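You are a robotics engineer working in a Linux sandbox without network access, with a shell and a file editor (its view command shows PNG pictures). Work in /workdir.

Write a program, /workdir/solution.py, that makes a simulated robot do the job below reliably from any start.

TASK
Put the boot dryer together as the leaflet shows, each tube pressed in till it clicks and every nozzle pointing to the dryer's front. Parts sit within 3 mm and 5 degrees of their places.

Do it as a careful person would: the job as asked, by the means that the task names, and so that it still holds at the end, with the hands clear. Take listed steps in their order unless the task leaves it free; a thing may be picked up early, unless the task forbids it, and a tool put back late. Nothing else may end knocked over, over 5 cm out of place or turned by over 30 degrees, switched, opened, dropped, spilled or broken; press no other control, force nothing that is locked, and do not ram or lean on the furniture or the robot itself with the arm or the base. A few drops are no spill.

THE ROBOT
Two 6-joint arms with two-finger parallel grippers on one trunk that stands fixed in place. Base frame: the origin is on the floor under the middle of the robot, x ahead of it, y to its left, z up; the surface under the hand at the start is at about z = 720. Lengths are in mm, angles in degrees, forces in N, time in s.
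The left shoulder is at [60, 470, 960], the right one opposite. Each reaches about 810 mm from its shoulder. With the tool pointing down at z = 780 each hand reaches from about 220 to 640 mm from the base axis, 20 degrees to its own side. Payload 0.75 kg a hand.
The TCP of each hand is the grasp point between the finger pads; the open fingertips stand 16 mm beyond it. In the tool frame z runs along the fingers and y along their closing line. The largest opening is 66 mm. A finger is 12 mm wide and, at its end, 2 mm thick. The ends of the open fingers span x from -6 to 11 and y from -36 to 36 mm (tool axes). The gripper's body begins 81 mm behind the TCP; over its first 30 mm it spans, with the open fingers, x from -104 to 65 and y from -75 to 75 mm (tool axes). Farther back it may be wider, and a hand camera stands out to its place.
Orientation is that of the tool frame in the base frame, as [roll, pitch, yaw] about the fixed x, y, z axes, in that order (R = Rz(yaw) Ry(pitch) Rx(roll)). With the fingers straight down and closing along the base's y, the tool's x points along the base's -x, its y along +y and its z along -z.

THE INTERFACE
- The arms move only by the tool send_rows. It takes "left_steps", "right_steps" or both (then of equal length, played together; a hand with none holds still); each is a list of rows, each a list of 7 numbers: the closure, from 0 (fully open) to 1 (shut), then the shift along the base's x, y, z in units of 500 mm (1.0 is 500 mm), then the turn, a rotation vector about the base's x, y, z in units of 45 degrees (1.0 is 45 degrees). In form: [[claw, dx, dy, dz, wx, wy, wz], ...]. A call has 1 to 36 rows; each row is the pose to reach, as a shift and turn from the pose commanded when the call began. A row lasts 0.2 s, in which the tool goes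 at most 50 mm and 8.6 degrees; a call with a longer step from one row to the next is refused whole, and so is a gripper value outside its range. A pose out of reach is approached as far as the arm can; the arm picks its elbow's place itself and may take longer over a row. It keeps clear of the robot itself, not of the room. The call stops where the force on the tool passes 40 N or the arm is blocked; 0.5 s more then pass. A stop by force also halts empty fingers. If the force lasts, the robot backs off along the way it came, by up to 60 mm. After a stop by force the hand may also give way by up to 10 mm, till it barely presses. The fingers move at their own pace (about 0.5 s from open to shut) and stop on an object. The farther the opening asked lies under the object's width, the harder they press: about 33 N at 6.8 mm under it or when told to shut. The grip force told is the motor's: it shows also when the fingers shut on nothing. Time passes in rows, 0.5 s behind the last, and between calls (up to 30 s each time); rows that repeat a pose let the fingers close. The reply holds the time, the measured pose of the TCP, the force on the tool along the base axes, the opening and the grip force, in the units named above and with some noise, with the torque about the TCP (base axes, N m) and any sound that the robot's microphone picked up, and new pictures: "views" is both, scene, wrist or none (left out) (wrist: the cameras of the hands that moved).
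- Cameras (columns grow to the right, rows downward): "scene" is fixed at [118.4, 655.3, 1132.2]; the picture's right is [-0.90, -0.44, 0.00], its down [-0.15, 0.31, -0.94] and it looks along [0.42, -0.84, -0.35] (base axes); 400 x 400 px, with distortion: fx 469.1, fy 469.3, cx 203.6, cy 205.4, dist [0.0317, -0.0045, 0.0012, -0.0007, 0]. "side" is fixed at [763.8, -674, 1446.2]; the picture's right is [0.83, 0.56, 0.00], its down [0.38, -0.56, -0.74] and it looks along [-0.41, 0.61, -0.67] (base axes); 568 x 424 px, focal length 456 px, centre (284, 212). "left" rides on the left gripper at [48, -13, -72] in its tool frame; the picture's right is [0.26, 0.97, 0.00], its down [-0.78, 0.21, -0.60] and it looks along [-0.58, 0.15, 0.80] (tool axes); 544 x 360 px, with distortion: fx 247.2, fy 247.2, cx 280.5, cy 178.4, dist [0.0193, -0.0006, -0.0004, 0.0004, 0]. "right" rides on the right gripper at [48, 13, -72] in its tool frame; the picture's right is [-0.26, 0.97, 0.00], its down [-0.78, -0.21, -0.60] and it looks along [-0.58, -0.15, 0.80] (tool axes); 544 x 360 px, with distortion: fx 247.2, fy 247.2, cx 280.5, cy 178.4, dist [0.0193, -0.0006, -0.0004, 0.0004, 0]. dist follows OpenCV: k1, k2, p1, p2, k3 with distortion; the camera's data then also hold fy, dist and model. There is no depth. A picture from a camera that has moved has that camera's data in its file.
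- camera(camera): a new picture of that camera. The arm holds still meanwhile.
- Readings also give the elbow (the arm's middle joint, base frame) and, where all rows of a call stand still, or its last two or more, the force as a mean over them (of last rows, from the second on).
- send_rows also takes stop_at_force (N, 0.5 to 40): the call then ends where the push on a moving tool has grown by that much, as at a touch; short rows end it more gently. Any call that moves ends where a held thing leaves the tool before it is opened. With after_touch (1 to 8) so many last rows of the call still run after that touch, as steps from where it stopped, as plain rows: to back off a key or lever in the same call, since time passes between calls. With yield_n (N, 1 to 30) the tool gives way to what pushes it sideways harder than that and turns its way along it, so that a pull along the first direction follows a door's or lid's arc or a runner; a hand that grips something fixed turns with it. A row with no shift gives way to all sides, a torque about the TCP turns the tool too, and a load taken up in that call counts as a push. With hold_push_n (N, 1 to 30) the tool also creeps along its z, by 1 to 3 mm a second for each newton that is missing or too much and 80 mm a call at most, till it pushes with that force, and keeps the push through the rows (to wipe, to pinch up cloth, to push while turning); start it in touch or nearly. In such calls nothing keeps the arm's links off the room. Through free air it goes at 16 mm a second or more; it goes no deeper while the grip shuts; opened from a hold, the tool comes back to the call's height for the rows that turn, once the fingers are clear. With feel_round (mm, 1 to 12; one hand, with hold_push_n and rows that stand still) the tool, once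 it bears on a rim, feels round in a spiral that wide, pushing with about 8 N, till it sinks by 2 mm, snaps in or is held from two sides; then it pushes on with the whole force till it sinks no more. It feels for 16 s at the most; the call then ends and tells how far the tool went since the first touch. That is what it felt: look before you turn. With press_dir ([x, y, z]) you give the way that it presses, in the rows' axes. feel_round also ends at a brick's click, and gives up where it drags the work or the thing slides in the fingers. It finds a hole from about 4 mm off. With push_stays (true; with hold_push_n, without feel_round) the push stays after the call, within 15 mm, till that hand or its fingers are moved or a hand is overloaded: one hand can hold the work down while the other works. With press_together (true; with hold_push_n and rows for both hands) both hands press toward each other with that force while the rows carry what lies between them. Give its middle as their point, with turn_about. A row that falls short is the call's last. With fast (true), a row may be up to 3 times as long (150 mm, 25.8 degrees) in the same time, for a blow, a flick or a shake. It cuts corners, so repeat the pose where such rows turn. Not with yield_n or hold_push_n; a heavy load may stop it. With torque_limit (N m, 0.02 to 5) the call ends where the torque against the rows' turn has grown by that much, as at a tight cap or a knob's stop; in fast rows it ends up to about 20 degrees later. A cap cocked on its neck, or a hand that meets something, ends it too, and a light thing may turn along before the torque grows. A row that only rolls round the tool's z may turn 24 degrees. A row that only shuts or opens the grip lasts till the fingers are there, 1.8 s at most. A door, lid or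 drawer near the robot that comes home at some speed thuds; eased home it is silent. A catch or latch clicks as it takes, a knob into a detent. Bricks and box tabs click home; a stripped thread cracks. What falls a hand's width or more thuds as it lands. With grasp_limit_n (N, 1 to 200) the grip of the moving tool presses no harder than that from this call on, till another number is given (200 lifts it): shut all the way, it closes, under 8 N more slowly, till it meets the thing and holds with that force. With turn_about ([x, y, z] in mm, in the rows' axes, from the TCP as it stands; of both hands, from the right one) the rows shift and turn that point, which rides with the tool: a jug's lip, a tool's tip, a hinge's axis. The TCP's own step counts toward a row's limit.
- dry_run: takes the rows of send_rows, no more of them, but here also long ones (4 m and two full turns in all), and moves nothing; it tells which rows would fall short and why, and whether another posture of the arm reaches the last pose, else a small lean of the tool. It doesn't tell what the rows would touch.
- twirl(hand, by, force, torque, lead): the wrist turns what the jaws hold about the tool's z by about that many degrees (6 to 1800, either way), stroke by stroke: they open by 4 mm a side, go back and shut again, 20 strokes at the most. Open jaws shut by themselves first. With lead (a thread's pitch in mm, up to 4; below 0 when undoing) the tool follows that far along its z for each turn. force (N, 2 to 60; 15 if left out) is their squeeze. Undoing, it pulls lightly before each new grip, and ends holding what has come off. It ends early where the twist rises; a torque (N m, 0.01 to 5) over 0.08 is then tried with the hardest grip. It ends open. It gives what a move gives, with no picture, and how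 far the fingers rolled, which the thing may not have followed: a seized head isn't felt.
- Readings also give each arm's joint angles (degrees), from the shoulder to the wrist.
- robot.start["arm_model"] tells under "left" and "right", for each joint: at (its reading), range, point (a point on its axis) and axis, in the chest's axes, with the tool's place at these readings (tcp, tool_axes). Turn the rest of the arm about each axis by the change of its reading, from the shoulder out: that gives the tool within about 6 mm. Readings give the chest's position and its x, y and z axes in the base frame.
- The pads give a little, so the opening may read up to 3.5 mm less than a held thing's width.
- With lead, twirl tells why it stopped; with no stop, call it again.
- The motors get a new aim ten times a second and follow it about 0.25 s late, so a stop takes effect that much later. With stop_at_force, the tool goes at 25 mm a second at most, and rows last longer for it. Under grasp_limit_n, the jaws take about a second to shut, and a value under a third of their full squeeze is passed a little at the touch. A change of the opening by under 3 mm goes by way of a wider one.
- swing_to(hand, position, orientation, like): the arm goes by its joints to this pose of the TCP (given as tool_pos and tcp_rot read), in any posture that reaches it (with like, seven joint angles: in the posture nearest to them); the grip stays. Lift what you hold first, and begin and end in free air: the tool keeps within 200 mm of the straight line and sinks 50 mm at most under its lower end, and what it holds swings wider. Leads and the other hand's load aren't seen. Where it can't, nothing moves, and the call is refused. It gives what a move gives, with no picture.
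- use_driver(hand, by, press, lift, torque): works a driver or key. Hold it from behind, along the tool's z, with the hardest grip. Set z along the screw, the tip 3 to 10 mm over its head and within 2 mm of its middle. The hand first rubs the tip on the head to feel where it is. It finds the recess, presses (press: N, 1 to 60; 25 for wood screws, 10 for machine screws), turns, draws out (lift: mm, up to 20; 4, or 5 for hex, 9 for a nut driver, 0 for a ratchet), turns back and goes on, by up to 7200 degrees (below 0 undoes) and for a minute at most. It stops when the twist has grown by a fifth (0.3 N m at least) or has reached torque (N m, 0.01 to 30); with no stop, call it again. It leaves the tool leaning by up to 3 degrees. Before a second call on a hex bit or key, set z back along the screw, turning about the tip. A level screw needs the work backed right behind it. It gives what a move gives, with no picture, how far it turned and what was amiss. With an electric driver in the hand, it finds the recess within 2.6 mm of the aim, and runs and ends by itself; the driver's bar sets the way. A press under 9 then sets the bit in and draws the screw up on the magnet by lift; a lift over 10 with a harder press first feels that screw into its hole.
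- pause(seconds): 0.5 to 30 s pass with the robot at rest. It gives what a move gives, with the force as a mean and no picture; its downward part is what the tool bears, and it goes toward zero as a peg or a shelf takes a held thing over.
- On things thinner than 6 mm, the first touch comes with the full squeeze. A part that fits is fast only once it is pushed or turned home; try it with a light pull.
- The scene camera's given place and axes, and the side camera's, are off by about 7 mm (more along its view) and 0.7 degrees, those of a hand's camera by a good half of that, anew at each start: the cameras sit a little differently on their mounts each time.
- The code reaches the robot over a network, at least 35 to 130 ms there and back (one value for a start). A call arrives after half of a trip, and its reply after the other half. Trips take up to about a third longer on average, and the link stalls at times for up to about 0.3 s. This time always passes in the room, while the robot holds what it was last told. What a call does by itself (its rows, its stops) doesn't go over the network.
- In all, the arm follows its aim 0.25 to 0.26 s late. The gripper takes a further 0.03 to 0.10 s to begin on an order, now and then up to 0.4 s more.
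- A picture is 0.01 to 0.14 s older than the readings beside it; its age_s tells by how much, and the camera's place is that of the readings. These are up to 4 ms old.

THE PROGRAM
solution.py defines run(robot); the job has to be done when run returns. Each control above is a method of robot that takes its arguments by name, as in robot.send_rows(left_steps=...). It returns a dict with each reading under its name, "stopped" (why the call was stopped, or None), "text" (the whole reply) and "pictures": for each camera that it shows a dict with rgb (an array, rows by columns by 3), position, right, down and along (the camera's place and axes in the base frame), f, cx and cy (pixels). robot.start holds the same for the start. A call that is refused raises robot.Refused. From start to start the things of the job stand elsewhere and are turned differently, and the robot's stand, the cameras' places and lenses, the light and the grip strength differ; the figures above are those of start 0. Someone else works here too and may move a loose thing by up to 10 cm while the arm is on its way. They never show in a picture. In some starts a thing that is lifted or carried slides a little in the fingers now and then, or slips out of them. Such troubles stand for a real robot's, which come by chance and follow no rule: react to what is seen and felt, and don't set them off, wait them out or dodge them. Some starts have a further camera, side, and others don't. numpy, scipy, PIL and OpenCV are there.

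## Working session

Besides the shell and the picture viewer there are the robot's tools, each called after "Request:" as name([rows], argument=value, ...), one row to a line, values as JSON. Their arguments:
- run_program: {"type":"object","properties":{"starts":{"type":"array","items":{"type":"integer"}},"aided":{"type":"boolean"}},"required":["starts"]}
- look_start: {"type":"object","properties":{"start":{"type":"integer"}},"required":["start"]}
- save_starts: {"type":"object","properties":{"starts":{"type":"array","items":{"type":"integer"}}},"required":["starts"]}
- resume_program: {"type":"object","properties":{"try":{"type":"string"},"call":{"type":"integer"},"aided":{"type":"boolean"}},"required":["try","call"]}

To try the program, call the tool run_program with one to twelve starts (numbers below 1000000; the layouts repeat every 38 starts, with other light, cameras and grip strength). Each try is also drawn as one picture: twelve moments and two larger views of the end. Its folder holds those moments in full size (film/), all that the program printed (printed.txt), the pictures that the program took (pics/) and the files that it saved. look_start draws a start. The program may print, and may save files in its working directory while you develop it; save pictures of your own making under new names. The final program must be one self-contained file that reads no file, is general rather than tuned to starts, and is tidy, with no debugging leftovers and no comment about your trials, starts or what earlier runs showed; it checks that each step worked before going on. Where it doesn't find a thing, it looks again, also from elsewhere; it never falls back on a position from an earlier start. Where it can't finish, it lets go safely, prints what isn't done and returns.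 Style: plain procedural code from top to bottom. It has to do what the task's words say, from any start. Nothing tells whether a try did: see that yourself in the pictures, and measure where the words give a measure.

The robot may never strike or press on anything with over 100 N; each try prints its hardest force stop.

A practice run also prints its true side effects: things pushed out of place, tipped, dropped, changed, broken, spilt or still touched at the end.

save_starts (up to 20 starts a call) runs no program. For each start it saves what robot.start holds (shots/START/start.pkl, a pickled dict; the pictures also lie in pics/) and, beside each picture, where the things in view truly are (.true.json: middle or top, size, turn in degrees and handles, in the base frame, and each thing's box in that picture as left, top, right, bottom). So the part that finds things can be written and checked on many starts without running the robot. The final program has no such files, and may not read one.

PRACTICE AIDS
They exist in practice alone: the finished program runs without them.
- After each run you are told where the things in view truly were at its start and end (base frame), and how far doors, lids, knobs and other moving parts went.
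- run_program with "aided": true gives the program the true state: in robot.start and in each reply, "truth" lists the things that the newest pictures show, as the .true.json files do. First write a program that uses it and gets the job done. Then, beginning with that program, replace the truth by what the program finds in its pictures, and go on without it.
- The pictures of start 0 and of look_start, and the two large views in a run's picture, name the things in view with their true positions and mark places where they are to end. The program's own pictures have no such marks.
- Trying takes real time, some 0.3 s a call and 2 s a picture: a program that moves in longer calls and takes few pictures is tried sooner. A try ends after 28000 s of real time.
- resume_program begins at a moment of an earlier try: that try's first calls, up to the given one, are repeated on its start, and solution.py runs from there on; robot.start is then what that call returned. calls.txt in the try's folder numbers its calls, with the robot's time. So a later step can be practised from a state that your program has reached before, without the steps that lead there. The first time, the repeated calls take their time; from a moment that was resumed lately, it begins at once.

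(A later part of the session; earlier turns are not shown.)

```bash
cd /workdir; cat src/a_geometry.py src/b_arms.py
```

```text
"""Puts the boot dryer together in the leaflet's order.

All planning is done in the work board's frame: the origin lies on the mat under the middle of the
dryer's base, x points to the dryer's back, y to the robot's left, z up. Units: mm, degrees, N.
"""
import cv2
import numpy as np
from numpy.linalg import inv, norm
from scipy.linalg import block_diag
from scipy.spatial.transform import Rotation

# ---------------------------------------------------------------- poses

UP = np.array([0.0, 0.0, 1.0])


def unit(v):
    return v / np.maximum(norm(v, axis=-1, keepdims=True), 1e-9)


def turn(vector):
    return Rotation.from_rotvec(vector, degrees=True).as_matrix()


def turn_vector(matrix):
    return Rotation.from_matrix(matrix).as_rotvec(degrees=True)


def about(axis, angle):
    cross, angle = np.cross(np.eye(3), axis), np.radians(angle)[..., None, None]
    return np.eye(3) + np.sin(angle) * cross + (1 - np.cos(angle)) * cross @ cross


def about_y(angle):
    return about((0, 1, 0), angle)


def about_z(angle):
    return about(UP, angle)


def frame(rotation=np.eye(3), at=(0, 0, 0)):
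    pose = np.zeros(np.broadcast_shapes(rotation.shape[:-2], np.shape(at)[:-1]) + (4, 4))
    pose[..., :3, :3], pose[..., :3, 3], pose[..., 3, 3] = rotation, at, 1
    return pose


def place(pose, points):
    return np.asarray(points) @ pose[..., :3, :3].swapaxes(-1, -2) + (pose[:, None, :3, 3] if pose.ndim > 2 else pose[:3, 3])


def twist(six):
    """The pose for a shift (three numbers) and a turn vector (three more)."""
    return frame(turn(six[3:]), six[:3])


def untwist(pose):
    return np.r_[pose[:3, 3], turn_vector(pose[:3, :3])]


def difference(goal, start):
    """Shift and turn, along the outer axes, that lead from one pose to another."""
    return np.r_[goal[:3, 3] - start[:3, 3], turn_vector(goal[:3, :3] @ start[:3, :3].T)]


def moved(pose, six):
    return frame(turn(six[3:]) @ pose[:3, :3], pose[:3, 3] + six[:3])


def shifted(pose, by):
    return frame(pose[..., :3, :3], pose[..., :3, 3] + by)


def backed(tool, by):
    return tool @ frame(at=(0, 0, -by))


def heading(vector):
    return np.degrees(np.arctan2(vector[..., 1], vector[..., 0]))


def wrapped(angle):
    return (angle + 180) % 360 - 180


def lean(pose):
    return np.degrees(np.arccos(np.clip(pose[..., 2, 2], -1, 1)))


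def spread(*sigmas):
    return np.diag(np.array(sigmas, float) ** 2)


def grid(*axes):
    return np.stack(np.meshgrid(*axes, indexing="ij"), -1).reshape(-1, len(axes))


# ---------------------------------------------------------------- shapes of the things

RADIUS = 18.5                   # of the tubes and of the nozzles' collars
SPIGOT = 17.0                   # length of the narrow end that goes into a socket or a tube
FOOT = [(14, 0), (14.8, 0.8), (14.8, SPIGOT), (RADIUS, SPIGOT)]     # that end's radii and heights
TUBE_LENGTH = {"long": 157.0, "short": 92.0}
NOZZLE_BEND = {"orange": (0.85, 54.7, 10.3, 0.6, 0.79),     # stem, bend's radius, lip, how it flattens and widens
               "teal": (5.55, 35.85, 5.6, 0.75, 0.92)}
BASE_HALF, BASE_TOP, SOCKET_TOP = (84.8, 124.7), 57.1, 74.9
SOCKETS = {"long": [(42, -75), (42, 75)], "short": [(-40, -45), (-40, 45)]}
MAT_MIDDLE, MAT_HALF, MAT_OVER_TABLE = (-30, 0), (155.6, 385.6), 11.5
HOLDERS, HOLDER_HALF, HOLDER_TOP = [(55, -215), (55, -320), (-60, -215), (-60, -320)], 25, 18.5
PEGS = [(x, -y) for x, y in HOLDERS]
ROUND = np.array([about_z(a)[:, 0] for a in range(0, 360, 12)])


def loft(rings):
    """A surface through rings of points: corners, four-sided faces, and edges with their two faces."""
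    rings = np.array(rings, float)
    points = rings.reshape(-1, 3)
    i = np.arange(len(points)).reshape(rings.shape[:2])
    j, f = np.roll(i, -1, 1), i[:-1]
    faces = np.stack([i[:-1], j[:-1], j[1:], i[1:]], -1).reshape(-1, 4)
    edges = np.vstack([np.stack([i[:-1], i[1:], f, np.roll(f, 1, 1)], -1).reshape(-1, 4),
                       np.stack([i[1:-1], j[1:-1], f[:-1], f[1:]], -1).reshape(-1, 4)])
    corner = points[faces]
    normals = unit(np.cross(corner[:, 2] - corner[:, 0], corner[:, 3] - corner[:, 1]))
    sharp = (normals[edges[:, 2]] * normals[edges[:, 3]]).sum(1) < 0.8
    return dict(points=points, faces=faces, edges=edges, normals=normals, sharp=sharp)


def join(meshes):
    p = np.cumsum([0] + [len(m["points"]) for m in meshes])
    f = np.cumsum([0] + [len(m["faces"]) for m in meshes])
    whole = {key: np.concatenate([m[key] for m in meshes]) for key in ("points", "normals", "sharp")}
    whole["faces"] = np.vstack([m["faces"] + a for m, a in zip(meshes, p)])
    whole["edges"] = np.vstack([m["edges"] + [a, a, b, b] for m, a, b in zip(meshes, p, f)])
    return whole


def circles(profile, middle=(0, 0)):
    return [ROUND * max(r, 0.01) + [*middle, z] for r, z in profile]


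def oblong(a, b, z):
    return np.array([[a, b, z], [-a, b, z], [-a, -b, z], [a, -b, z]])


def block(half, low, high, middle):
    rings = [oblong(0.01, 0.01, low), oblong(*half, low), oblong(*half, high), oblong(0.01, 0.01, high)]
    return loft(np.array(rings) + [*middle, 0])


def base_mesh():
    r = 7.1
    arcs = np.array([[about_z(a + b)[:, 0] for b in np.linspace(0, 90, 5)] for a in (0, 90, 180, 270)])
    profile = [(r, 5.5)] + [(max(r * np.cos(a), 0.01), BASE_TOP - r + r * np.sin(a)) for a in np.linspace(0, np.pi / 2, 5)]
    rings = [(oblong(BASE_HALF[0] - r, BASE_HALF[1] - r, z)[:, None] + arcs * out).reshape(-1, 3) for out, z in profile]
    rings.append(rings[-1] * [1e-4, 1e-4, 1])
    collar = [(23.2, BASE_TOP), (22.9, BASE_TOP), (21, BASE_TOP + 4), (21, SOCKET_TOP), (16.4, SOCKET_TOP),
              (15.3, SOCKET_TOP - 1.2), (15.3, BASE_TOP)]
    return join([loft(rings)] + [loft(circles(collar, at)) for pair in SOCKETS.values() for at in pair])


def tube_mesh(length):
    return loft(circles([(12, SPIGOT), (12, 0), *FOOT, (RADIUS, length), (16.6, length), (16, length - 0.4),
                         (15.35, length - 1.1), (15.35, SPIGOT), (12, SPIGOT)]))


def round_sections(profile):
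    """Cross sections, each as its middle and its two half axes, for pairs of radius and height."""
    return [[(0, 0, z), (r, 0, 0), (0, r, 0)] for r, z in profile]


def tube_sections(length):
    return np.array(round_sections([(14.8, 3)] + [(RADIUS, z) for z in np.linspace(SPIGOT, length, int(length / 13))]))


def nozzle_sections(stem, radius, lip, flatten, widen):
    """The cross sections of a nozzle that stands on its spigot and points along -x."""
    sections = round_sections([(14.8, 3), (RADIUS, 23)])
    sweep = np.radians(75.1)
    length = stem + radius * sweep + lip
    for s in np.r_[0, stem + radius * sweep * np.linspace(0, 1, 9), length]:
        angle = np.clip((s - stem) / radius, 0, sweep)
        across, _, along = about_y(-np.degrees(angle)).T
        middle = radius * across + [-radius, 0, 31.1 + min(s, stem)] + max(0, s - stem - radius * sweep) * along
        sections.append([middle, (17.3 - 9.1 * (s / length) ** flatten) * across, (0, 17.3 + 3.85 * (s / length) ** widen, 0)])
    return np.array(sections)


def ring(section, scale=1.0):
    return section[0] + scale * ROUND[:, :2] @ section[1:]


def nozzle_mesh(sections):
    step = 0.05 * unit(np.cross(*sections[-1, 1:]))
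    mouth = [ring(sections[-1], 0.8), ring(sections[-1], 0.8) + step, ring(sections[-1], 0.001) + step]
    return join([loft(circles([(0, 0), *FOOT, (RADIUS, 31), (0, 31)])), loft([ring(section) for section in sections[2:]] + mouth)])


def finger_rings(opening, back):
    """Both fingers in the tool's frame, from their tips back to z = back."""
    tip = np.array([(7.8, 0, 16), (-1.9, 0, 16), (-1.9, 2, 16), (7.8, 2, 16)])
    knee = np.array([(19, 4, -40), (-21.6, 5.3, -40), (-21.6, 26.3, -40), (19, 26.3, -40)])
    rings = np.array([tip.mean(0) + (tip - tip.mean(0)) * 1e-3, tip, tip + (knee - tip) * (16 - back) / 56])
    rings = rings + [0, opening / 2, 0]
    return rings, (rings * [1, -1, 1])[:, ::-1]


SECTIONS = {kind: tube_sections(length) for kind, length in TUBE_LENGTH.items()}
SECTIONS.update({kind: nozzle_sections(*bend) for kind, bend in NOZZLE_BEND.items()})
MESH = {kind: tube_mesh(length) for kind, length in TUBE_LENGTH.items()}
MESH.update({kind: nozzle_mesh(SECTIONS[kind]) for kind in NOZZLE_BEND})
MESH["base"] = base_mesh()
MESH["board"] = join([block(MAT_HALF, -0.1, 0, MAT_MIDDLE)]
                     + [block((HOLDER_HALF, HOLDER_HALF), 0, HOLDER_TOP, at) for at in HOLDERS])


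# ---------------------------------------------------------------- what is known while the job goes on

SIDE = {"left": -1, "right": 1}
NOW = {}        # the robot, its latest reply, where it stands by the board, the pictures that still hold
ARMS = {}       # for each hand: its calibration, the friction in its joints, what it holds
THINGS = []     # board, base and parts: kind, pose, how uncertain that is, state (loose, held, fast on the base, lost)
SEATS = []      # the eight places on the dryer in the leaflet's order, each with the part that is fitted there

# ---------------------------------------------------------------- the arms' geometry

UPPER_ARM, FOREARM, HAND, ELBOW_OFFSET = 305.9, 300.0, 200.0, 11.31
JOINT_LOW = np.array([-170, -70, 20, -169, 8, -170])        # the wrist keeps off its straight posture
JOINT_HIGH = np.array([170, 67, 160, 169, 121, 170])
ARM_DOUBT = spread(0.8, 0.8, 0.8, 2.5, 2.5, 2.5, 20, 20, 4, 0.3, 0.3, 1.5, 0.7, 0.7, 0.7, 0.25, 0.25, 0.25)


def other_hand(hand):
    return "left" if hand == "right" else "right"


def shoulder(hand):
    return np.array([60.0, -470.0 * SIDE[hand], 960.0])


def chain(hand, q):
    """The frames of shoulder, forearm, wrist and tool in the robot's frame, at these joint angles."""
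    s, q = SIDE[hand], np.moveaxis(q, -1, 0)
    swivel = frame(about_z(s * q[0]), shoulder(hand))
    forearm = swivel @ frame(about_y(q[1] + ELBOW_OFFSET)) @ frame(about_y(q[2] - ELBOW_OFFSET), UPPER_ARM * UP)
    wrist = forearm @ frame(about_z(s * q[3]), FOREARM * UP)
    return swivel, forearm, wrist, wrist @ frame(about_y(q[4])) @ frame(about_z(s * q[5]), HAND * UP)


def jacobian(hand, q):
    swivel, forearm, wrist, tool = (pose[:3] for pose in chain(hand, q))
    s = SIDE[hand]
    axes = np.array([s * UP, swivel[:, 1], swivel[:, 1], s * wrist[:, 2], wrist[:, 1], s * tool[:, 2]])
    places = np.array([swivel, swivel, forearm, wrist, wrist, wrist])[..., 3]
    return np.vstack([np.radians(np.cross(axes, tool[:, 3] - places)).T, axes.T])


def dead_band(hand, q):
    """How far friction lets each joint trail its aim; at the shoulder that grows with the reach."""
    reach = norm(chain(hand, q)[3][:2, 3] - shoulder(hand)[:2])
    return np.array([0.11, 0.27 + reach / 1250, 0.2, 0.04, 0.08, 0.0])


def posture(hand, tool):
    """The joint angles for a tool pose in the robot's frame; beyond its reach the elbow is straight."""
    s = SIDE[hand]
    wrist = tool[..., :3, 3] - HAND * tool[..., :3, 2] - shoulder(hand)
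    far = norm(wrist, axis=-1)
    slope, upper, lower = np.degrees(np.arccos(np.clip(
        [wrist[..., 2] / far, (UPPER_ARM ** 2 + far ** 2 - FOREARM ** 2) / (2 * UPPER_ARM * far),
         (FOREARM ** 2 + far ** 2 - UPPER_ARM ** 2) / (2 * FOREARM * far)], -1, 1)))
    m = about_y(-slope - lower) @ about_z(-heading(wrist)) @ tool[..., :3, :3]
    return np.stack([s * heading(wrist), slope - upper - ELBOW_OFFSET, lower + upper + ELBOW_OFFSET,
                     s * heading(m[..., 2]), lean(m), s * heading(m[..., 2, :2] * [-1, 1])], -1)


def joint_room(q):
    """How many degrees the joint nearest to a limit has left."""
    return np.minimum(q - JOINT_LOW, JOINT_HIGH - q).min(-1)


def note(reply):
    """Keeps the robot's latest readings and counts the clicks that it has heard."""
    NOW["reply"] = {**NOW["reply"], **reply}
    NOW["clicks"] += "snap" in reply["text"]
    return reply


def read_tool(hand):
    rotation = Rotation.from_euler("xyz", NOW["reply"][hand + "_tcp_rot"], degrees=True).as_matrix()
    return frame(rotation, NOW["reply"][hand + "_tool_pos"])


def read_joints(hand):
    return posture(hand, read_tool(hand))


def read_opening(hand):
    return NOW["reply"][hand + "_grip_width"]


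def arm_foot(hand):
    """The robot's frame over the board, as this arm's calibration has it."""
    return NOW["stand"] @ frame(at=shoulder(hand)) @ twist(ARMS[hand]["error"][6:12]) @ frame(at=-shoulder(hand))


def true_tool(hand, q=None):
    """Where the tool truly is over the board, at these joint readings or at the present ones.

    The calibration has 18 numbers: the joints' offsets, a twist of the shoulder, a twist of the tool.
    """
    error = ARMS[hand]["error"]
    return arm_foot(hand) @ chain(hand, (read_joints(hand) if q is None else q) + error[:6])[3] @ twist(error[12:])


def true_posture(hand, tool):
    """The joint readings at which the tool truly has this pose over the board."""
    error = ARMS[hand]["error"]
    return posture(hand, inv(arm_foot(hand)) @ tool @ inv(twist(error[12:]))) - error[:6]


def set_up_arm(hand):
    ARMS[hand] = dict(error=np.zeros(18), doubt=ARM_DOUBT, looks=0, slack=np.zeros(6), claw=0.0, holds=None,
                      mount=inv(camera_pose(NOW["reply"]["pictures"][hand])) @ read_tool(hand))
```

```bash
cd /workdir; cat src/c_vision.py src/d_room.py
```

```text
# ---------------------------------------------------------------- pictures and the edges in them

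NEAR, FAR = 40, 5000        # the depths between which the models match what a camera shows
EDGE_SHIFT = 1.4            # in log brightness an edge lies toward its dark side, by this many pixels times its slope


def camera_pose(picture):
    axes = np.array([picture["right"], picture["down"], picture["along"]]).T
    return frame(Rotation.from_matrix(axes).as_matrix(), picture["position"])


def make_view(picture):
    """The picture without distortion, how far each pixel sees, and the slopes of its log brightness and colour."""
    lens = np.array([[picture["f"], 0, picture["cx"]], [0, picture.get("fy", picture["f"]), picture["cy"]], [0, 0, 1]])
    rows, columns = picture["rgb"].shape[:2]
    u, v = cv2.initUndistortRectifyMap(lens, np.array(picture.get("dist", np.zeros(5)), float), None, lens,
                                       (columns, rows), cv2.CV_32FC1)
    rgb = cv2.remap(np.ascontiguousarray(picture["rgb"]), u, v, cv2.INTER_CUBIC, borderMode=cv2.BORDER_REPLICATE)
    level = cv2.GaussianBlur(np.log(rgb.astype(np.float32) + 20), (0, 0), 0.7)
    mixed = cv2.transform(level, np.sqrt(3) * (np.eye(3) - 2 / 9))
    outside = (u < 3) | (v < 3) | (u > columns - 4) | (v > rows - 4)
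    return dict(rgb=rgb, lens=lens, level=level, sight=np.where(outside, 0, FAR).astype(np.float32),
                slopes=[cv2.Scharr(mixed, -1, 1, 0) / 32, cv2.Scharr(mixed, -1, 0, 1) / 32], maps={})


def project(view, points):
    return points[..., :2] / np.maximum(points[..., 2:], 1) * np.diag(view["lens"])[:2] + view["lens"][:2, 2]


def pixel_index(view, pixels):
    rows, columns = view["sight"].shape
    return np.clip(pixels[..., 1] + 0.5, 0, rows - 1).astype(int), np.clip(pixels[..., 0] + 0.5, 0, columns - 1).astype(int)


def mask_fingers(view, hand):
    """Cuts the sight of a hand's camera short where its fingers are, slice by slice."""
    depth = np.full_like(view["sight"], FAR)
    rings = np.array([finger_rings(read_opening(hand), back) for back in range(16, -69, -4)])[:, :, -1]
    for corners in place(ARMS[hand]["mount"], np.concatenate([rings[:-1], rings[1:]], 2).reshape(-1, 8, 3)):
        cv2.fillConvexPoly(depth, cv2.convexHull(project(view, corners).round().astype(np.int32)), corners[:, 2].min())
    view["sight"] = np.minimum(view["sight"], cv2.erode(depth, np.ones((9, 9))))


def outline(view, mesh, pose, gap=3.0):
    """Points every few pixels along a mesh's silhouette and creases; pose is in the camera's frame."""
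    points, normals, edges = place(pose, mesh["points"]), mesh["normals"] @ pose[:3, :3].T, mesh["edges"]
    facing = (normals * points[mesh["faces"]].mean(1)).sum(1) < 0
    one, other = facing[edges[:, 2]], facing[edges[:, 3]]
    k = np.flatnonzero((one != other) | (mesh["sharp"] & (one | other)))
    length = norm(np.cross(unit(points[edges[k, 0]]), unit(points[edges[k, 1]])), axis=1) * view["lens"][0, 0]
    count = np.diff(np.floor(np.r_[0, np.cumsum(length / gap)])).astype(int)
    share = (np.arange(count.sum()) - np.repeat(np.cumsum(count) - count, count) + 0.5) / np.repeat(count, count)
    k = np.repeat(k, count)
    a, b = points[edges[k, 0]], points[edges[k, 1]]
    at, out = a + (b - a) * share[:, None], unit(normals[edges[k, 2]] + normals[edges[k, 3]])
    along = np.where(mesh["sharp"][k, None], b - a, np.cross(out, at))
    across = np.cross(at, along)
    across *= np.sign((across * out).sum(1))[:, None]
    return dict(at=at, along=unit(along), out=out, across=unit(across[:, :2]), rim=(one != other)[k])


def subset(line, keep):
    return {key: values[keep] for key, values in line.items()}


def in_sight(view, points):
    return (points[..., 2] > NEAR) & (points[..., 2] < view["sight"][pixel_index(view, project(view, points))])


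def hidden_by(points, mesh, pose):
    """Which of the points (camera frame) lie behind a face of the mesh."""
    corners, normals = place(pose, mesh["points"]), mesh["normals"] @ pose[:3, :3].T
    faces = corners[mesh["faces"]]
    offsets = (normals * faces.mean(1)).sum(1)
    faces, normals, offsets = faces[offsets < 0], normals[offsets < 0], offsets[offsets < 0]
    towards = unit(corners.mean(0))
    cone = (unit(corners) @ towards).min()
    near = np.flatnonzero(unit(points) @ towards > (cone - 1e-3 if cone > 0 else -1))
    rays = unit(points[near]).astype(np.float32)
    through = np.ones((len(near), len(faces)), bool)
    for side in range(4):
        through &= rays @ np.cross(faces[:, side - 1], faces[:, side]).T.astype(np.float32) <= 0
    ray, face = np.nonzero(through)
    depth = offsets[face] / np.minimum((rays[ray] * normals[face]).sum(1), -1e-6)
    hidden = np.zeros(len(points), bool)
    hidden[near[ray[depth < norm(points[near[ray]], axis=1) - 1.5]]] = True
    return hidden


def in_picture(view, kind, pose):
    """Whether any of a thing, with this pose in the camera's frame, may lie within the picture's bounds."""
    points = place(pose, MESH[kind]["points"]) @ view["lens"].T
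    bounds = np.array(view["sight"].shape[::-1]) * points[:, 2:]
    return (points[:, :2] > 0).any(0).all() and (points[:, :2] < bounds).any(0).all() and points[:, 2].max() > NEAR


def seen_outlines(view, shapes, others=()):
    """The parts of the outlines of shapes, (kind, pose in the camera's frame), that nothing hides."""
    lines = [outline(view, MESH[kind], pose) for kind, pose in shapes]
    lines = [subset(line, in_sight(view, line["at"])) for line in lines]
    points = np.vstack([line["at"] + 0.4 * line["out"] for line in lines])
    hidden = np.zeros(len(points), bool)
    for kind, pose in [*shapes, *others]:
        if in_picture(view, kind, pose):
            hidden |= hidden_by(points, MESH[kind], pose)
    parts = np.split(hidden, np.cumsum([len(line["at"]) for line in lines])[:-1])
    return [subset(line, ~part) for line, part in zip(lines, parts)]


def slope_products(slope_u, slope_v):
    return [np.einsum("...k,...k", a, b) for a, b in ((slope_u, slope_u), (slope_u, slope_v), (slope_v, slope_v))]


def edge_strength(products, u, v):
    """How clearly an edge runs square to the direction (u, v)."""
    uu, uv, vv = products
    square = u * u * uu + 2 * u * v * uv + v * v * vv
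    return np.maximum(np.sqrt(np.abs(square)) - 1.5 * np.sqrt(np.abs(uu + vv - square)), 0)


def match_edges(view, line, reach):
    """For each outline point: how many pixels farther out the likeliest edge lies, and how likely it is."""
    if not len(line["at"]):
        return np.zeros(0), np.zeros(0)
    steps = np.arange(-np.ceil(2.5 * max(reach, 1)), np.ceil(2.5 * max(reach, 1)) + 0.1, 0.5)
    pixels = (project(view, line["at"])[:, None] + line["across"][:, None] * steps[:, None]).astype(np.float32)
    slopes = [cv2.remap(slope, pixels, None, cv2.INTER_LINEAR) for slope in view["slopes"]]
    strength = edge_strength(slope_products(*slopes), *line["across"].T[..., None])
    before, here, after = strength[:, :-2], strength[:, 1:-1], strength[:, 2:]
    peak = (here >= before) & (here > after) & (line["at"][:, 2:] < view["sight"][pixel_index(view, pixels[:, 1:-1])])
    offset = np.where(peak, steps[1:-1] + 0.25 * (before - after) / np.minimum(before - 2 * here + after, -1e-9), 0)
    weight = peak * here ** 2 / (here ** 2 + 0.02 ** 2) * np.exp(-0.5 * (offset / reach) ** 2)
    best = np.arange(len(weight)), weight.argmax(1)
    brighter = sum(slope[:, 1:-1][best].mean(1) * across for slope, across in zip(slopes, line["across"].T))
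    return offset[best] + EDGE_SHIFT * brighter, weight[best]


def edge_maps(view, blur):
    """For eight directions, how near a pixel is to such an edge, less the clutter round it."""
    if blur not in view["maps"]:
        maps, products, free = [], slope_products(*view["slopes"]), view["sight"] == FAR
        for angle in np.arange(8) * 22.5:
            strength = edge_strength(products, *about_z(angle)[:2, 0].tolist()) * free
            near = cv2.dilate(strength ** 2 / (strength ** 2 + 0.03 ** 2), np.ones((2 * blur - 1, 2 * blur - 1)))
            clutter = cv2.blur(cv2.blur(near, (14 * blur + 1,) * 2), (14 * blur + 1,) * 2)
            maps.append((cv2.GaussianBlur(near, (0, 0), blur) - clutter) * free)
        view["maps"][blur] = np.array(maps)
    return view["maps"][blur]


def edge_scores(view, points, along, blur):
    """How well each of many guesses at an outline (guesses, points, 3; camera frame) lies on edges."""
    (x, y, z), (dx, dy, dz) = (np.moveaxis(vectors.astype(np.float32), -1, 0) for vectors in (points, along))
    direction = np.rint(np.arctan2(z * dx - x * dz, y * dz - z * dy) * (8 / np.pi)).astype(int) & 7
    return (edge_maps(view, blur)[(direction, *pixel_index(view, project(view, points)))] * (z > NEAR)).sum(-1)


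def pixel_motion(view, line, pose):
    """How far each outline point moves outward in the picture with a twist of pose in its own frame."""
    at, across = line["at"], line["across"]
    gain = np.c_[across, -(across * at[:, :2]).sum(1) / at[:, 2]] * view["lens"][0, 0] / at[:, 2:]
    return np.c_[gain @ pose[:3, :3], np.radians(np.cross(at - pose[:3, 3], gain)) @ pose[:3, :3]]


def likeliest_twist(view, line, pose, doubt):
    """Of many twists of pose drawn from its uncertainty, the one that lays the outline best on edges.

    Each round draws more narrowly round the best twists of the round before.
    """
    if len(line["at"]) < 10:
        return np.zeros(6)
    line, random = subset(line, slice(None, None, len(line["at"]) // 200 + 1)), np.random.default_rng(0)
    rounds = [(5000, 1.2, 5), (2500, 0.3, 3), (2500, 0.15, 2)] if blur_in_pixels(view, line, pose, doubt) > 8 else [(2500, 1.2, 2)]
    best = np.zeros((1, 6))
    for count, width, blur in rounds:
        draws = best[np.arange(count) % len(best)] + width * random.normal(size=(count, 6)) * np.linspace(0, 1.5, count)[:, None] ** 0.4
        twists = draws @ np.linalg.cholesky(doubt).T
        turns = (pose[:3, :3] @ turn(twists[:, 3:]) @ pose[:3, :3].T).transpose(0, 2, 1)
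        points = (line["at"] - pose[:3, 3]) @ turns + place(pose, twists[:, :3])[:, None]
        best = draws[np.argsort(0.3 * (draws ** 2).sum(1) - edge_scores(view, points, line["along"] @ turns, blur))[:20]]
    return np.linalg.cholesky(doubt) @ best[0]


def blur_in_pixels(view, line, pose, doubt):
    motion = pixel_motion(view, line, pose)
    return np.sqrt(((motion @ doubt) * motion).sum(1).mean()) if len(motion) else 0.0


def gather(lines):
    return {key: np.concatenate([line[key] for line in lines]) for key in lines[0]}


# ---------------------------------------------------------------- fitting the models to a picture

EDGE_WEIGHT = 0.3       # what one matched edge point tells, in 1 / pixel ** 2
FAIR_MATCH = 0.42       # the share of a thing's outline that lies on edges if the thing is really there
POSE_NOISE = spread(0.4, 0.4, 0.4, 0.12, 0.12, 0.12)        # what the calibration can't explain
DRIFT = spread(0.12, 0.12, 0.06, 0.03, 0.03, 0.06)          # how far a thing may shift between two pictures


def calibrate_mount(hand, view):
    """Finds where the camera sits on the hand from the edges of the open fingers."""
    mesh = join([loft(rings) for rings in finger_rings(read_opening(hand), -40)])
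    given = ARMS[hand]["mount"]

    def silhouette(pose):
        line = outline(view, mesh, pose)
        return subset(line, line["rim"] & in_sight(view, line["at"]))

    line = silhouette(given)
    shifts = grid(np.arange(-8, 8.1), np.arange(-8, 8.1), np.arange(-16, 16.1, 1.5))
    pixels, grey = project(view, line["at"] + shifts[:, None]), view["level"].mean(2)
    inside, outside = (grey[pixel_index(view, pixels + step * line["across"])] for step in (-2.5, 2.5))
    mount = shifted(given, shifts[np.clip(outside - inside, -0.5, 0.5).sum(1).argmax()])
    prior = inv(spread(4, 4, 4, 0.3, 0.3, 0.3))
    for reach in (4, 3, 2, 1.5, 1, 1):
        line = silhouette(mount)
        offset, weight = match_edges(view, line, reach)
        motion, off = pixel_motion(view, line, mount), untwist(inv(given) @ mount)
        weighted = motion.T * weight * EDGE_WEIGHT
        mount = mount @ twist(np.linalg.solve(weighted @ motion + prior, weighted @ offset - prior @ off))
    return mount, weight.mean()


def calibration_gain(hand):
    """How the tool's pose, in its own frame, changes with each number of the calibration."""
    error, tool = ARMS[hand]["error"], true_tool(hand)
    columns = []
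    for k in range(len(error)):
        error[k] += 0.01
        columns.append(untwist(inv(tool) @ true_tool(hand)) / 0.01)
        error[k] -= 0.01
    return np.array(columns).T


def fit_view(view, tool, tool_doubt, things):
    """Fits the tool's pose and the things' poses to the picture together, each held by its uncertainty.

    Returns the twists found (the tool's first) and their covariance. For the tool and for each thing it
    also returns how well the outlines that move with it match, and how many points of them are in sight.
    """
    mount = view["mount"]
    doubts = [tool_doubt] + [thing["doubt"] for thing in things]
    moves = np.array([[thing is not view["holds"] for thing in things]]
                     + [[other is thing or (thing["kind"] == "base" and other["state"] == "fast") for other in things]
                        for thing in things])
    twists = np.zeros((len(doubts), 6))

    def lay_out():
        poses = [mount]
        for thing, six in zip(things, twists[1:]):
            pose = mount @ thing["grip"] if thing is view["holds"] else mount @ inv(tool @ twist(twists[0])) @ thing["pose"]
            poses.append((poses[2] @ inv(things[1]["pose"]) @ thing["pose"] if thing["state"] == "fast" else pose) @ twist(six))
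        lines = seen_outlines(view, [(thing["kind"], pose) for thing, pose in zip(things, poses[1:])])
        return poses, gather(lines), np.repeat(moves, [len(line["at"]) for line in lines], axis=1)

    poses, line, moved_by = lay_out()
    blurs = np.array([blur_in_pixels(view, subset(line, own), pose, doubt) for own, pose, doubt in zip(moved_by, poses, doubts)])
    steady = subset(line, moved_by[0] & ~moved_by[1:][blurs[1:] > 4].any(0))
    for k in np.flatnonzero(blurs > 3):
        found = likeliest_twist(view, subset(line, moved_by[k]) if k else steady, poses[k], doubts[k])
        twists[k] = found if k else untwist(inv(twist(found)))
        poses, line, moved_by = lay_out()
    prior = block_diag(*inv(doubts))
    for reach in (5, 4, 3, 2.5, 2, 1.5, 1.2, 1)[0 if blurs.max() > 3 else 3:]:
        poses, line, moved_by = lay_out()
        offset, weight = match_edges(view, line, reach)
        motion = np.hstack([pixel_motion(view, line, pose) * own[:, None] for pose, own in zip(poses, moved_by)])
        motion[:, :6] *= -1
        weighted = motion.T * weight * EDGE_WEIGHT
        known = prior + weighted @ motion
        twists += np.linalg.solve(known, weighted @ offset - prior @ twists.ravel()).reshape(-1, 6)
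    return twists, inv(known), moved_by @ weight / np.maximum(moved_by.sum(1), 1), moved_by.sum(1)


def hand_view(hand, picture):
    view = make_view(picture)
    mask_fingers(view, hand)
    view.update(hand=hand, mount=ARMS[hand]["mount"], holds=ARMS[hand]["holds"])
    return view


def known_things(hand=None):
    """The things whose places are known, with what this hand holds."""
    states = ["loose"] + ["fast"] * (THINGS[1]["state"] != "lost")
    return [thing for thing in THINGS if thing["state"] in states or (hand and thing is ARMS[hand]["holds"])]


def set_pose(thing, pose):
    """Gives a thing a new pose; the base takes along what is fast on it."""
    for part in THINGS:
        if thing["kind"] == "base" and part["state"] == "fast":
            part["pose"] = pose @ inv(thing["pose"]) @ part["pose"]
    thing["pose"] = pose


def learn_from(view):
    """Improves the hand's calibration and the poses of the things in sight, and notes how they match."""
    hand = view["hand"]
    arm, gain, things = ARMS[hand], calibration_gain(hand), known_things(hand)
    tool, tool_doubt = true_tool(hand), gain @ arm["doubt"] @ gain.T + POSE_NOISE
    twists, doubt, matches, counts = fit_view(view, tool, tool_doubt, things)
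    view["sure"] = matches[0] > FAIR_MATCH or not counts[0]
    view["tool"] = tool @ twist(twists[0] * view["sure"])
    view["camera"] = view["mount"] @ inv(view["tool"])
    if view["sure"]:
        kalman = arm["doubt"] @ gain.T @ inv(tool_doubt)
        arm["error"] = arm["error"] + kalman @ twists[0]
        arm["looks"] += 1
        arm["doubt"] = arm["doubt"] - kalman @ (tool_doubt - doubt[:6, :6]) @ kalman.T + ARM_DOUBT * 0.2 ** arm["looks"]
    for k, thing in enumerate(things, 1):
        thing["match"], thing["count"] = matches[k], counts[k]
        if thing["kind"] != "board" and matches[k] > FAIR_MATCH:
            thing["doubt"] = doubt[6 * k:6 * k + 6, 6 * k:6 * k + 6] + DRIFT
            if thing is arm["holds"]:
                thing["grip"] = thing["grip"] @ twist(twists[k])
            else:
                set_pose(thing, thing["pose"] @ twist(twists[k]))
    return view


def look(hand):
    """Takes a picture with the hand's camera and learns from it; the first ones, far off the guess, are fitted twice."""
    view = learn_from(hand_view(hand, note(NOW["robot"].camera(camera=hand))["pictures"][hand]))
    return learn_from(view) if ARMS[hand]["looks"] < 4 else view


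def proof(thing):
    """A thing's match in the last picture, taken for less where little of it was in sight."""
    return thing["match"] * thing["count"] / (thing["count"] + 20)


def refit(view, thing, **guess):
    """Fits a thing to the picture anew from another guess, and keeps that fit if it is good and matches better."""
    least, before = max(proof(thing) + 0.04, FAIR_MATCH), [(state, dict(state)) for state in (view, ARMS[view["hand"]], *THINGS)]
    thing.update(guess)
    learn_from(view)
    if proof(thing) < least:
        for state, kept in before:
            state.update(kept)

# ---------------------------------------------------------------- keeping clear of things

TIGHT, ROOMY = 8, 22        # a narrow gap between the hand and a thing, and a comfortable one


def post(low, high, radius, middle=(0, 0), half=(0, 0)):
    """An upright solid, as its pose, half sizes and radius: a box whose sides are swollen by the radius."""
    return frame(at=(*middle, (low + high) / 2)), np.array([*half, (high - low) / 2]), radius


def horn_solid(one, other):
    along, thick = other[0] - one[0], norm(one[1])
    axes = np.array([np.cross((0, 1, 0), unit(along)), (0, 1, 0), unit(along)]).T
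    return frame(axes, one[0] + along / 2), np.array([0, other[2, 1] - thick, norm(along) / 2 + 2]), thick


SOLIDS = {kind: [post(0, length, RADIUS)] for kind, length in TUBE_LENGTH.items()}
SOLIDS.update({kind: [post(0, 32, RADIUS)] + [horn_solid(*SECTIONS[kind][[a, b]]) for a, b in ((2, 6), (6, 9), (9, 12))]
               for kind in NOZZLE_BEND})
SOLIDS["base"] = [post(0, BASE_TOP, 7, half=np.subtract(BASE_HALF, 7))]
SOLIDS["base"] += [post(0, SOCKET_TOP, 21, at) for pair in SOCKETS.values() for at in pair]
SOLIDS["board"] = [post(-200, -MAT_OVER_TABLE, 0, half=(900, 1200)), post(-200, 0, 0, MAT_MIDDLE, MAT_HALF)]
SOLIDS["board"] += [post(-20, HOLDER_TOP, 0, at, (HOLDER_HALF, HOLDER_HALF)) for at in HOLDERS]
SOLIDS["board"] += [post(-20, 20, 11, at) for at in PEGS]
LEAFLET = frame(about_y(36), (128, 0, 0)) @ frame(at=(50, 0, 160)), np.array([50, 330, 162]), 0
PALM = np.array([[(-32, 30), (-76, 76), (-105, -80)],       # in the tool's frame: the fingers' rail,
                 [(-22, 22), (45, 74), (-74, -73)], [(-22, 22), (-74, -45), (-74, -73)],        # its two ends,
                 [(42, 66), (-24, 24), (-94, -71)],         # the camera
                 [(-118, -30), (-24, 24), (-140, -93)]])    # and the bracket opposite
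PALM_BALLS = np.vstack([grid(*[np.linspace(a, b, (b - a + 63) // 32 - (b - a < 2)) for a, b in box], [0]) for box in PALM])
ROBOT = [post(773, 833, 0, half=(175, 615))] + [post(833, 1000, 95, shoulder(hand)[:2]) for hand in SIDE]


def solids_of(thing):
    return [(thing["pose"] @ pose, half, radius) for pose, half, radius in SOLIDS[thing["kind"]]]


def room_solids(without=None):
    solids = [LEAFLET] + [(NOW["stand"] @ pose, half, radius) for pose, half, radius in ROBOT]
    standing = THINGS[:2] + [part for part in THINGS[2:] if part["state"] in ("loose", "fast") and part is not without]
    return solids + [solid for thing in standing for solid in solids_of(thing)]


def solid_gap(points, half, radius):
    """The distance of points, in a solid's frame, from that solid; below zero inside it."""
    x, y, z = np.moveaxis(np.abs(points) - half, -1, 0)
    side = np.sqrt(np.maximum(x, 0) ** 2 + np.maximum(y, 0) ** 2) + np.minimum(np.maximum(x, y), 0) - radius
    return np.sqrt(np.maximum(side, 0) ** 2 + np.maximum(z, 0) ** 2) + np.minimum(np.maximum(side, z), 0)


def gaps(poses, balls, solids, enough=40.0):
    """For each pose of a body made of balls (x, y, z, radius), its least gap to the solids."""
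    middle = balls[:, :3].mean(0, keepdims=True)
    size = (norm(balls[:, :3] - middle, axis=1) + balls[:, 3]).max()
    least = np.full(len(poses), enough)
    for pose, half, radius in solids:
        inside = inv(pose) @ poses
        near = solid_gap(place(inside, middle)[:, 0], half, radius) - size < least
        least[near] = np.minimum(least[near], (solid_gap(place(inside[near], balls[:, :3]), half, radius) - balls[:, 3]).min(1))
    return least


def finger_balls(opening):
    """The fingers' edges; their tips may come nearer to things than the rest of the hand."""
    corners = np.vstack([rings[-1] for back in (16, 5, -8, -24, -40, -56) for rings in finger_rings(opening, back)])
    return np.c_[corners, np.interp(corners[:, 2], (-40, 0), (-3, -TIGHT))]


def part_balls(kind, pose=np.eye(4), above=0):
    sections = SECTIONS[kind][SECTIONS[kind][:, 0, 2] > above]
    return np.c_[place(pose, sections[:, 0]), sections[:, 2, 1]]


def clearance(hand, q, solids, opening=66, load=None):
    """For each set of joint readings, the least gap of the arm and its load to the solids and to itself."""
    forearm, tool = arm_foot(hand) @ chain(hand, q + ARMS[hand]["error"][:6])[1], true_tool(hand, q)
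    balls = [PALM_BALLS, finger_balls(opening)] + ([part_balls(load["kind"], load["grip"])] if load else [])
    return np.min([gaps(tool, np.vstack(balls + [grid([0], [0], (-135, -165, -200), [40])]), solids),
                   gaps(forearm, grid([0], [0], np.linspace(0, 270, 9), [40]), solids),
                   gaps(inv(forearm) @ tool, np.vstack(balls), [post(0, FOREARM - 30, 25)])], axis=0)
```

```bash
cd /workdir; cat src/e_motion.py src/f_plan.py
```

```text
# ---------------------------------------------------------------- moving

PARKED = np.array([0.0, -35, 110, 0, 90, 0])
LIFTS = np.array([(0, -up, fold * up, 0, 0, 0) for up in (0, 6, 12, 20, 30, 45) for fold in (0, 0.5, 1) if up or not fold])
HIGH = 230          # a hand at this height passes over all loose parts, wherever they stand


def send(hand, rows, **options):
    rows = [[ARMS[hand]["claw"], *(row[:3] / 500).tolist(), *(row[3:] / 45).tolist()] for row in rows]
    return note(NOW["robot"].send_rows(**{hand + "_steps": rows}, **options))


def set_claw(hand, claw):
    ARMS[hand]["claw"] = float(claw)
    send(hand, [np.zeros(6)] * 3)


def shortened(rows):
    """The rows, with any step that a row may not take cut down to what it may."""
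    done = [np.zeros(6)]
    for row in rows:
        step = row - done[-1]
        done.append(done[-1] + step / max(1, norm(step[:3]) / 48, norm(step[3:]) / 8.2))
    return done[1:]


def follow(hand, corners, pace=1.0):
    """Leads the joints through these readings, aiming each ahead by the band in which friction holds it.

    Returns whether the arm went all the way.
    """
    arm, path = ARMS[hand], []
    for a, b in zip([read_joints(hand), *corners], corners):
        probes = chain(hand, np.linspace(a, b, 5))[3]
        steps = 4 * np.array([difference(*pair) for pair in zip(probes[1:], probes)])
        size = max(norm(steps[:, :3], axis=1).max() / 30, norm(steps[:, 3:], axis=1).max() / 6, np.abs(b - a).max() / 9)
        path += list(np.linspace(a, b, int(size / pace) + 2)[1:])
    for first in range(0, len(path), 34):
        start, slack, rows = read_tool(hand), arm["slack"], []
        q = begun = read_joints(hand)
        behind = jacobian(hand, q) @ slack
        for step in path[first:first + 34]:
            band = dead_band(hand, step)
            slack = np.clip(slack + 10 * (step - q), -band, band)
            q = step
            rows.append(difference(chain(hand, q)[3], start) + jacobian(hand, q) @ slack - behind)
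        reply = send(hand, shortened(rows + rows[-1:]))
        stuck = np.abs(read_joints(hand) - begun) < 0.1
        arm["slack"] = np.clip(slack + stuck * (q - read_joints(hand)), -band, band)
        if reply["stopped"]:
            return False
    return True


def go_straight(hand, goal, pace=1.0):
    """Leads the tool along a straight line; returns False where the arm can't do that or is stopped."""
    start = true_tool(hand)
    way = difference(goal, start)
    shares = np.linspace(0, 1, int(max(norm(way[:3]) / 12, norm(way[3:]) / 4)) + 2)
    path = true_posture(hand, np.array([moved(start, way * share) for share in shares]))
    if joint_room(path).min() < min(joint_room(path[0]), 0) - 3 or np.abs(np.diff(path, axis=0)).max() > 50:
        return False
    return follow(hand, path[1:], pace)


def settle(hand, goal, within):
    """Goes straight to a pose of the tool and corrects till it is there; returns whether it came near."""
    for _ in range(4):
        off = difference(goal, true_tool(hand))
        if max(norm(off[:3]), norm(off[3:])) < within:
            break
        if not go_straight(hand, goal, 0.6):
            return False
    return norm(difference(goal, true_tool(hand))[:3]) < within + 4


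def way_cost(hand, a, b, solids, least):
    """The length of the joints' straight way from a to b, the more the nearer it passes to things."""
    length = (np.abs(b - a) * (1, 1, 0.8, 0.3, 0.45, 0.2)).max()
    gap = clearance(hand, np.linspace(a, b, int(length / 1.2) + 2), solids, read_opening(hand), ARMS[hand]["holds"])
    return np.inf if gap.min() < least else length * (1 + 30 * ((1 - gap / 40) ** 3).mean())


def way_over(hand, start, end, solids, least):
    """Two sets of joint readings that lead up, across and down from the start to the end, or None."""
    low_way = ARMS[hand]["holds"] or norm(difference(true_tool(hand, end), true_tool(hand, start))[:3]) < 60
    choices = []
    for q in (start, end):
        vias = [via for via in q + LIFTS if joint_room(via) >= min(0, joint_room(q))]
        choices.append([(way_cost(hand, q, via, solids, least) + (0 if low_way else max(HIGH - true_tool(hand, via)[2, 3], 0)), via)
                        for via in vias])
    best, way = np.inf, None
    for cost, a, b in sorted(((up + down, a, b) for up, a in choices[0] for down, b in choices[1]), key=lambda pair: pair[0]):
        if cost + abs(b[0] - a[0]) < best:
            cost += way_cost(hand, a, b, solids, least)
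            if cost < best:
                best, way = cost, [a, b]
    return way


def roomier(hand, q, solids, least):
    """Of the postures near these joint readings and in straight reach of them, the one with most room round it."""
    tries = q + np.random.default_rng(0).normal(size=(200, 6)) * (4, 4, 6, 6, 6, 6)
    room = clearance(hand, tries, solids, read_opening(hand), ARMS[hand]["holds"]) + true_tool(hand, tries)[:, 2, 3] / 20
    return next((via for via in tries[np.argsort(-room)]
                 if joint_room(via) > 0 and np.isfinite(way_cost(hand, q, via, solids, least))), q)


def clear_way(hand, end):
    """Joint readings that lead to over the end without touching anything, and those that lead down to it; or None."""
    heads, tails, solids = [read_joints(hand)], [end], room_solids()
    least = min(TIGHT, clearance(hand, np.array(heads + tails), solids, read_opening(hand), ARMS[hand]["holds"]).min() - 2)
    for _ in range(5):
        way = way_over(hand, heads[-1], tails[-1], solids, least)
        if way:
            return heads[1:] + way, tails[::-1]
        for corners in (heads, tails):
            corners.append(roomier(hand, corners[-1], solids, least))
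    return None


def park(hand):
    if np.abs(read_joints(hand) - PARKED).max() < 5:
        return True
    way = clear_way(hand, PARKED)
    return way is not None and follow(hand, way[0] + way[1])


def travel(hand, goal):
    """Parks the other arm and brings the tool round everything to a pose; returns whether it got there."""
    end = true_posture(hand, goal)
    way = clear_way(hand, end) if joint_room(end) > -1 else None
    if way is None or not park(other_hand(hand)) or not follow(hand, way[0]):
        return False
    if np.abs(way[0][-1] - end).max() > 1:
        look(hand)
    end = true_posture(hand, goal)
    return joint_room(end) > -3 and follow(hand, way[1][:-1] + [end])

# ---------------------------------------------------------------- choosing how to take a part and where to set it

YAWS = np.arange(0, 360, 10)
STAND_OFF, RAISE = 65, 50           # how far the hand backs off a part, and lifts it out of its seat
REGRIP, TURN = 5, 3                 # the costs of taking a part anew: from a spare seat, and to turn it on its tube


def pointing(azimuth, tilt, at, depth=6):
    """The tool's pose with a point between its pads and its fingers tilted from straight down toward an azimuth."""
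    return frame(about_z(azimuth) @ about_y(180 - tilt), at) @ frame(at=(-3, 0, -depth))


def finger_gap(points, opening):
    """The distance of points in the tool's frame from the fingers, apart from their pads."""
    x, y, z = np.moveaxis(points, -1, 0)
    y = np.abs(y) - opening / 2
    return np.max([np.abs(x + 1) - np.interp(z, (-40, 16), (27, 9)), np.interp(z, (-72, -40, 16), (6.5, 4.6, 0)) - y,
                   y - np.interp(z, (-40, 16), (27, 2)), 5 * (z + 8)], axis=0)


def grips_on(kind):
    """Poses of the tool in a part's frame (styles, azimuths, 4, 4) and what speaks against each.

    A good grip is low, touches the part with the pads alone, and lets the camera see its foot.
    """
    heights, depths = (np.arange(36, TUBE_LENGTH[kind] - 10, 14), [6]) if kind in TUBE_LENGTH else ((26, 29, 32), (6, 10))
    styles = grid(heights, np.arange(0, 91, 10), depths)
    tools = np.vstack([pointing(YAWS, tilt, height * UP, depth) for height, tilt, depth in styles])
    skin = place(inv(tools), np.vstack([ring(section) for section in SECTIONS[kind]]))
    palm = np.min([solid_gap(skin - box.mean(1), np.ptp(box, axis=1) / 2, 0).min(1) for box in PALM], axis=0)
    fingers = np.minimum(finger_gap(skin, 2 * RADIUS), finger_gap(skin, 66) - 1).min(1)
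    sight = gaps(tools, np.linspace((48, 0, -72, 0), (24, 0, -30, 0), 5), SOLIDS[kind])
    lens = norm(skin - (48, 0, -72), axis=-1).min(1)
    cost = np.where((palm < 4) | (fingers < 0) | (lens < 19), np.inf, 2 * np.maximum(1 - palm / 14, 0) + np.maximum(1 - fingers / 1.5, 0))
    cost += np.clip(2 - sight / 5, 0, 5) + np.maximum(5 - lens / 5, 0)
    cost += np.interp(place(inv(tools), [-4 * UP])[:, 0, 0], (30, 60, 140), (0, 1.5, 12))
    cost = cost.reshape(len(styles), -1) + styles[:, :1] / 60 + (styles[:, 2:] - 6) / 10
    usable = np.isfinite(cost).any(1)
    return tools.reshape(len(styles), -1, 4, 4)[usable], cost[usable]


GRIPS = {kind: grips_on(kind) for kind in SECTIONS}


def last_resort(room, least, enough):
    """A cost that rises steeply where there is less than enough room, and is endless under the least."""
    return np.where(room < least, np.inf, 12 * np.maximum(enough - room, 0) / (enough - least))


def pose_costs(hand, tools, solids, opening=66, load=None):
    """What speaks against each pose of the tool: joints near their limits and things near the hand."""
    q = true_posture(hand, tools)
    room = np.minimum(q - JOINT_LOW, JOINT_HIGH - q)
    cost = 3 * (np.maximum(1 - room / (15, 12, 40, 25, 28, 25), 0) ** 2).sum(1) + last_resort(room.min(1), 0.5, 5)
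    reached = np.isfinite(cost)
    gap = clearance(hand, q[reached], solids, opening, load)
    cost[reached] += 3 * np.maximum(1 - gap / ROOMY, 0) ** 2 + last_resort(gap, 3, TIGHT)
    return cost


def work_costs(hand, tools, solids):
    """What speaks against taking or leaving a part at each pose, with the ways in from behind and from above."""
    flat = tools.reshape(-1, 4, 4)
    cost = pose_costs(hand, flat, solids)
    fine, shut_tips = np.isfinite(cost), np.c_[np.vstack(finger_rings(2 * RADIUS, 5)).reshape(-1, 3), np.zeros(24)]
    cost[fine] += last_resort(gaps(flat[fine], shut_tips, solids, 4.0), 0, 4) / 4
    for way, opening in ((backed(flat, STAND_OFF), 66), (shifted(flat, RAISE * UP), 2 * RADIUS), (backed(flat, STAND_OFF / 2), 66)):
        fine = np.isfinite(cost)
        cost[fine] += 0.4 * pose_costs(hand, way[fine], solids, opening)
    return cost.reshape(tools.shape[:-2])


def grip_costs(kind, pose, solids):
    return np.array([work_costs(hand, pose @ GRIPS[kind][0], solids) for hand in SIDE])


def seat_pose(seat):
    """Where a part's foot is when it sits there. A seat is the thing it is on, a point on that, and its depth."""
    return frame(about_z(heading(THINGS[1]["pose"][:3, 0])), place(seat["on"]["pose"], seat["at"]))


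def offset_from(seat, pose):
    return place(inv(seat_pose(seat)), pose[:3, 3])


def yaw_in(seat, pose):
    return heading((inv(seat_pose(seat)) @ pose)[:3, 0])


def sits_in(seat, pose):
    """Whether a part with this pose has its foot in the seat, home or not."""
    x, y, z = offset_from(seat, pose)
    return np.hypot(x, y) < 8 and -8 < z < seat["depth"] - 3 and lean(pose) < 15


def spare_seats(kind):
    """Where a part can be set down to be taken anew: tubes in front of the base, nozzles in holders or front sockets."""
    if kind in TUBE_LENGTH:
        return [dict(on=THINGS[0], at=(-135, y, 0), depth=0, clicks=False) for y in (-120, -60, 0, 60, 120)]
    return ([dict(on=THINGS[0], at=(*at, 2), depth=HOLDER_TOP - 2, clicks=False) for at in HOLDERS]
            + [dict(on=THINGS[1], at=(*at, SOCKET_TOP - SPIGOT), depth=SPIGOT, clicks=False) for at in SOCKETS["short"]])


def turned_poses(seat):
    return seat_pose(seat) @ frame(about_z(YAWS))


def seat_costs(part, seat):
    """What speaks against holding the part in a seat (yaws, hands, styles, azimuths)."""
    kind, solids = part["kind"], room_solids(part)
    free = gaps(turned_poses(seat), part_balls(kind, above=44), solids) > 4
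    table = grip_costs(kind, seat_pose(seat), solids) if free.any() else np.zeros((2, *GRIPS[kind][1].shape))
    makeshift = kind in NOZZLE_BEND and seat["on"] is THINGS[1]
    return np.array([np.roll(table, -k, -1) + (1.0 * makeshift if free[k] else np.inf) for k in range(len(YAWS))])


def finishing_costs(part, seats):
    """What it costs to finish a part at the first seat, where it may be turned but is never lifted out again.

    Returns that for the part left in each seat at each yaw, held there in each grip, and carried in each grip.
    """
    kind, tables = part["kind"], np.array([seat_costs(part, seat) for seat in seats])
    standing = np.full(tables.shape[:2], np.inf)
    standing[0, :len(YAWS) if kind in TUBE_LENGTH else 1] = 0
    for _ in range(4):
        turning = tables[0] + standing[0, :, None, None, None] + GRIPS[kind][1]
        for _ in range(len(YAWS) // 2):
            turning = np.minimum(turning, np.minimum(np.roll(turning, 1, 0), np.roll(turning, -1, 0)) + 0.1 + 0.1 * tables[0])
        standing[0] = np.minimum(standing[0], (tables[0] + turning).min((1, 2, 3)) + TURN)
    for _ in range(3):
        carried = (tables + standing[..., None, None, None]).min((0, 1)) + GRIPS[kind][1]
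        standing[1:] = np.minimum(standing[1:], (tables[1:] + carried).min((2, 3, 4)) + REGRIP)
    return standing + np.where(np.isfinite(tables).any((2, 3, 4)), 0, np.inf), turning, carried


def plan_move(part, goal):
    """The cheapest first grip on the way to the goal, with the seats where the part may be set down next."""
    kind, in_place = part["kind"], sits_in(goal, part["pose"])
    taking = grip_costs(kind, part["pose"], room_solids(part))
    taking += np.random.default_rng(part["failures"]).random(taking.shape) * min(part["failures"], 3)
    for seats in ([goal], [goal] + spare_seats(kind)):
        standing, turning, carried = finishing_costs(part, seats)
        total = taking + (turning[round(yaw_in(goal, part["pose"]) / 10)] if in_place else carried)
        if in_place or total.min() < REGRIP + 3:
            break
    hand, style, azimuth = np.unravel_index(total.argmin(), total.shape)
    return dict(cost=total.min(), part=part, hand=list(SIDE)[hand], tool=GRIPS[kind][0][style, azimuth],
                seats=seats, standing=standing, in_place=in_place)


def held_costs(plan):
    """What speaks against each seat and yaw for the part as it now lies in the hand."""
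    tools = np.array([turned_poses(seat) for seat in plan["seats"]]) @ inv(plan["part"]["grip"])
    return work_costs(plan["hand"], tools, room_solids())


def choose_seat(plan):
    """The numbers of the seat and of the yaw that suit the held part best, or None."""
    cost = plan["standing"] + held_costs(plan)
    return np.unravel_index(cost.argmin(), cost.shape) if np.isfinite(cost.min()) else None


def choose_turn(plan, yaw):
    """The yaw to which a part that is held in its goal at this yaw is best turned."""
    steps = (round(yaw / 10) + np.outer((1, -1), np.arange(len(YAWS) // 2))) % len(YAWS)
    table = np.minimum(held_costs(plan)[0][steps], [20] + [np.inf] * (steps.shape[1] - 1))
    return YAWS[steps.flat[(np.cumsum(0.1 + 0.1 * table, 1) + table + plan["standing"][0][steps]).argmin()]]
```

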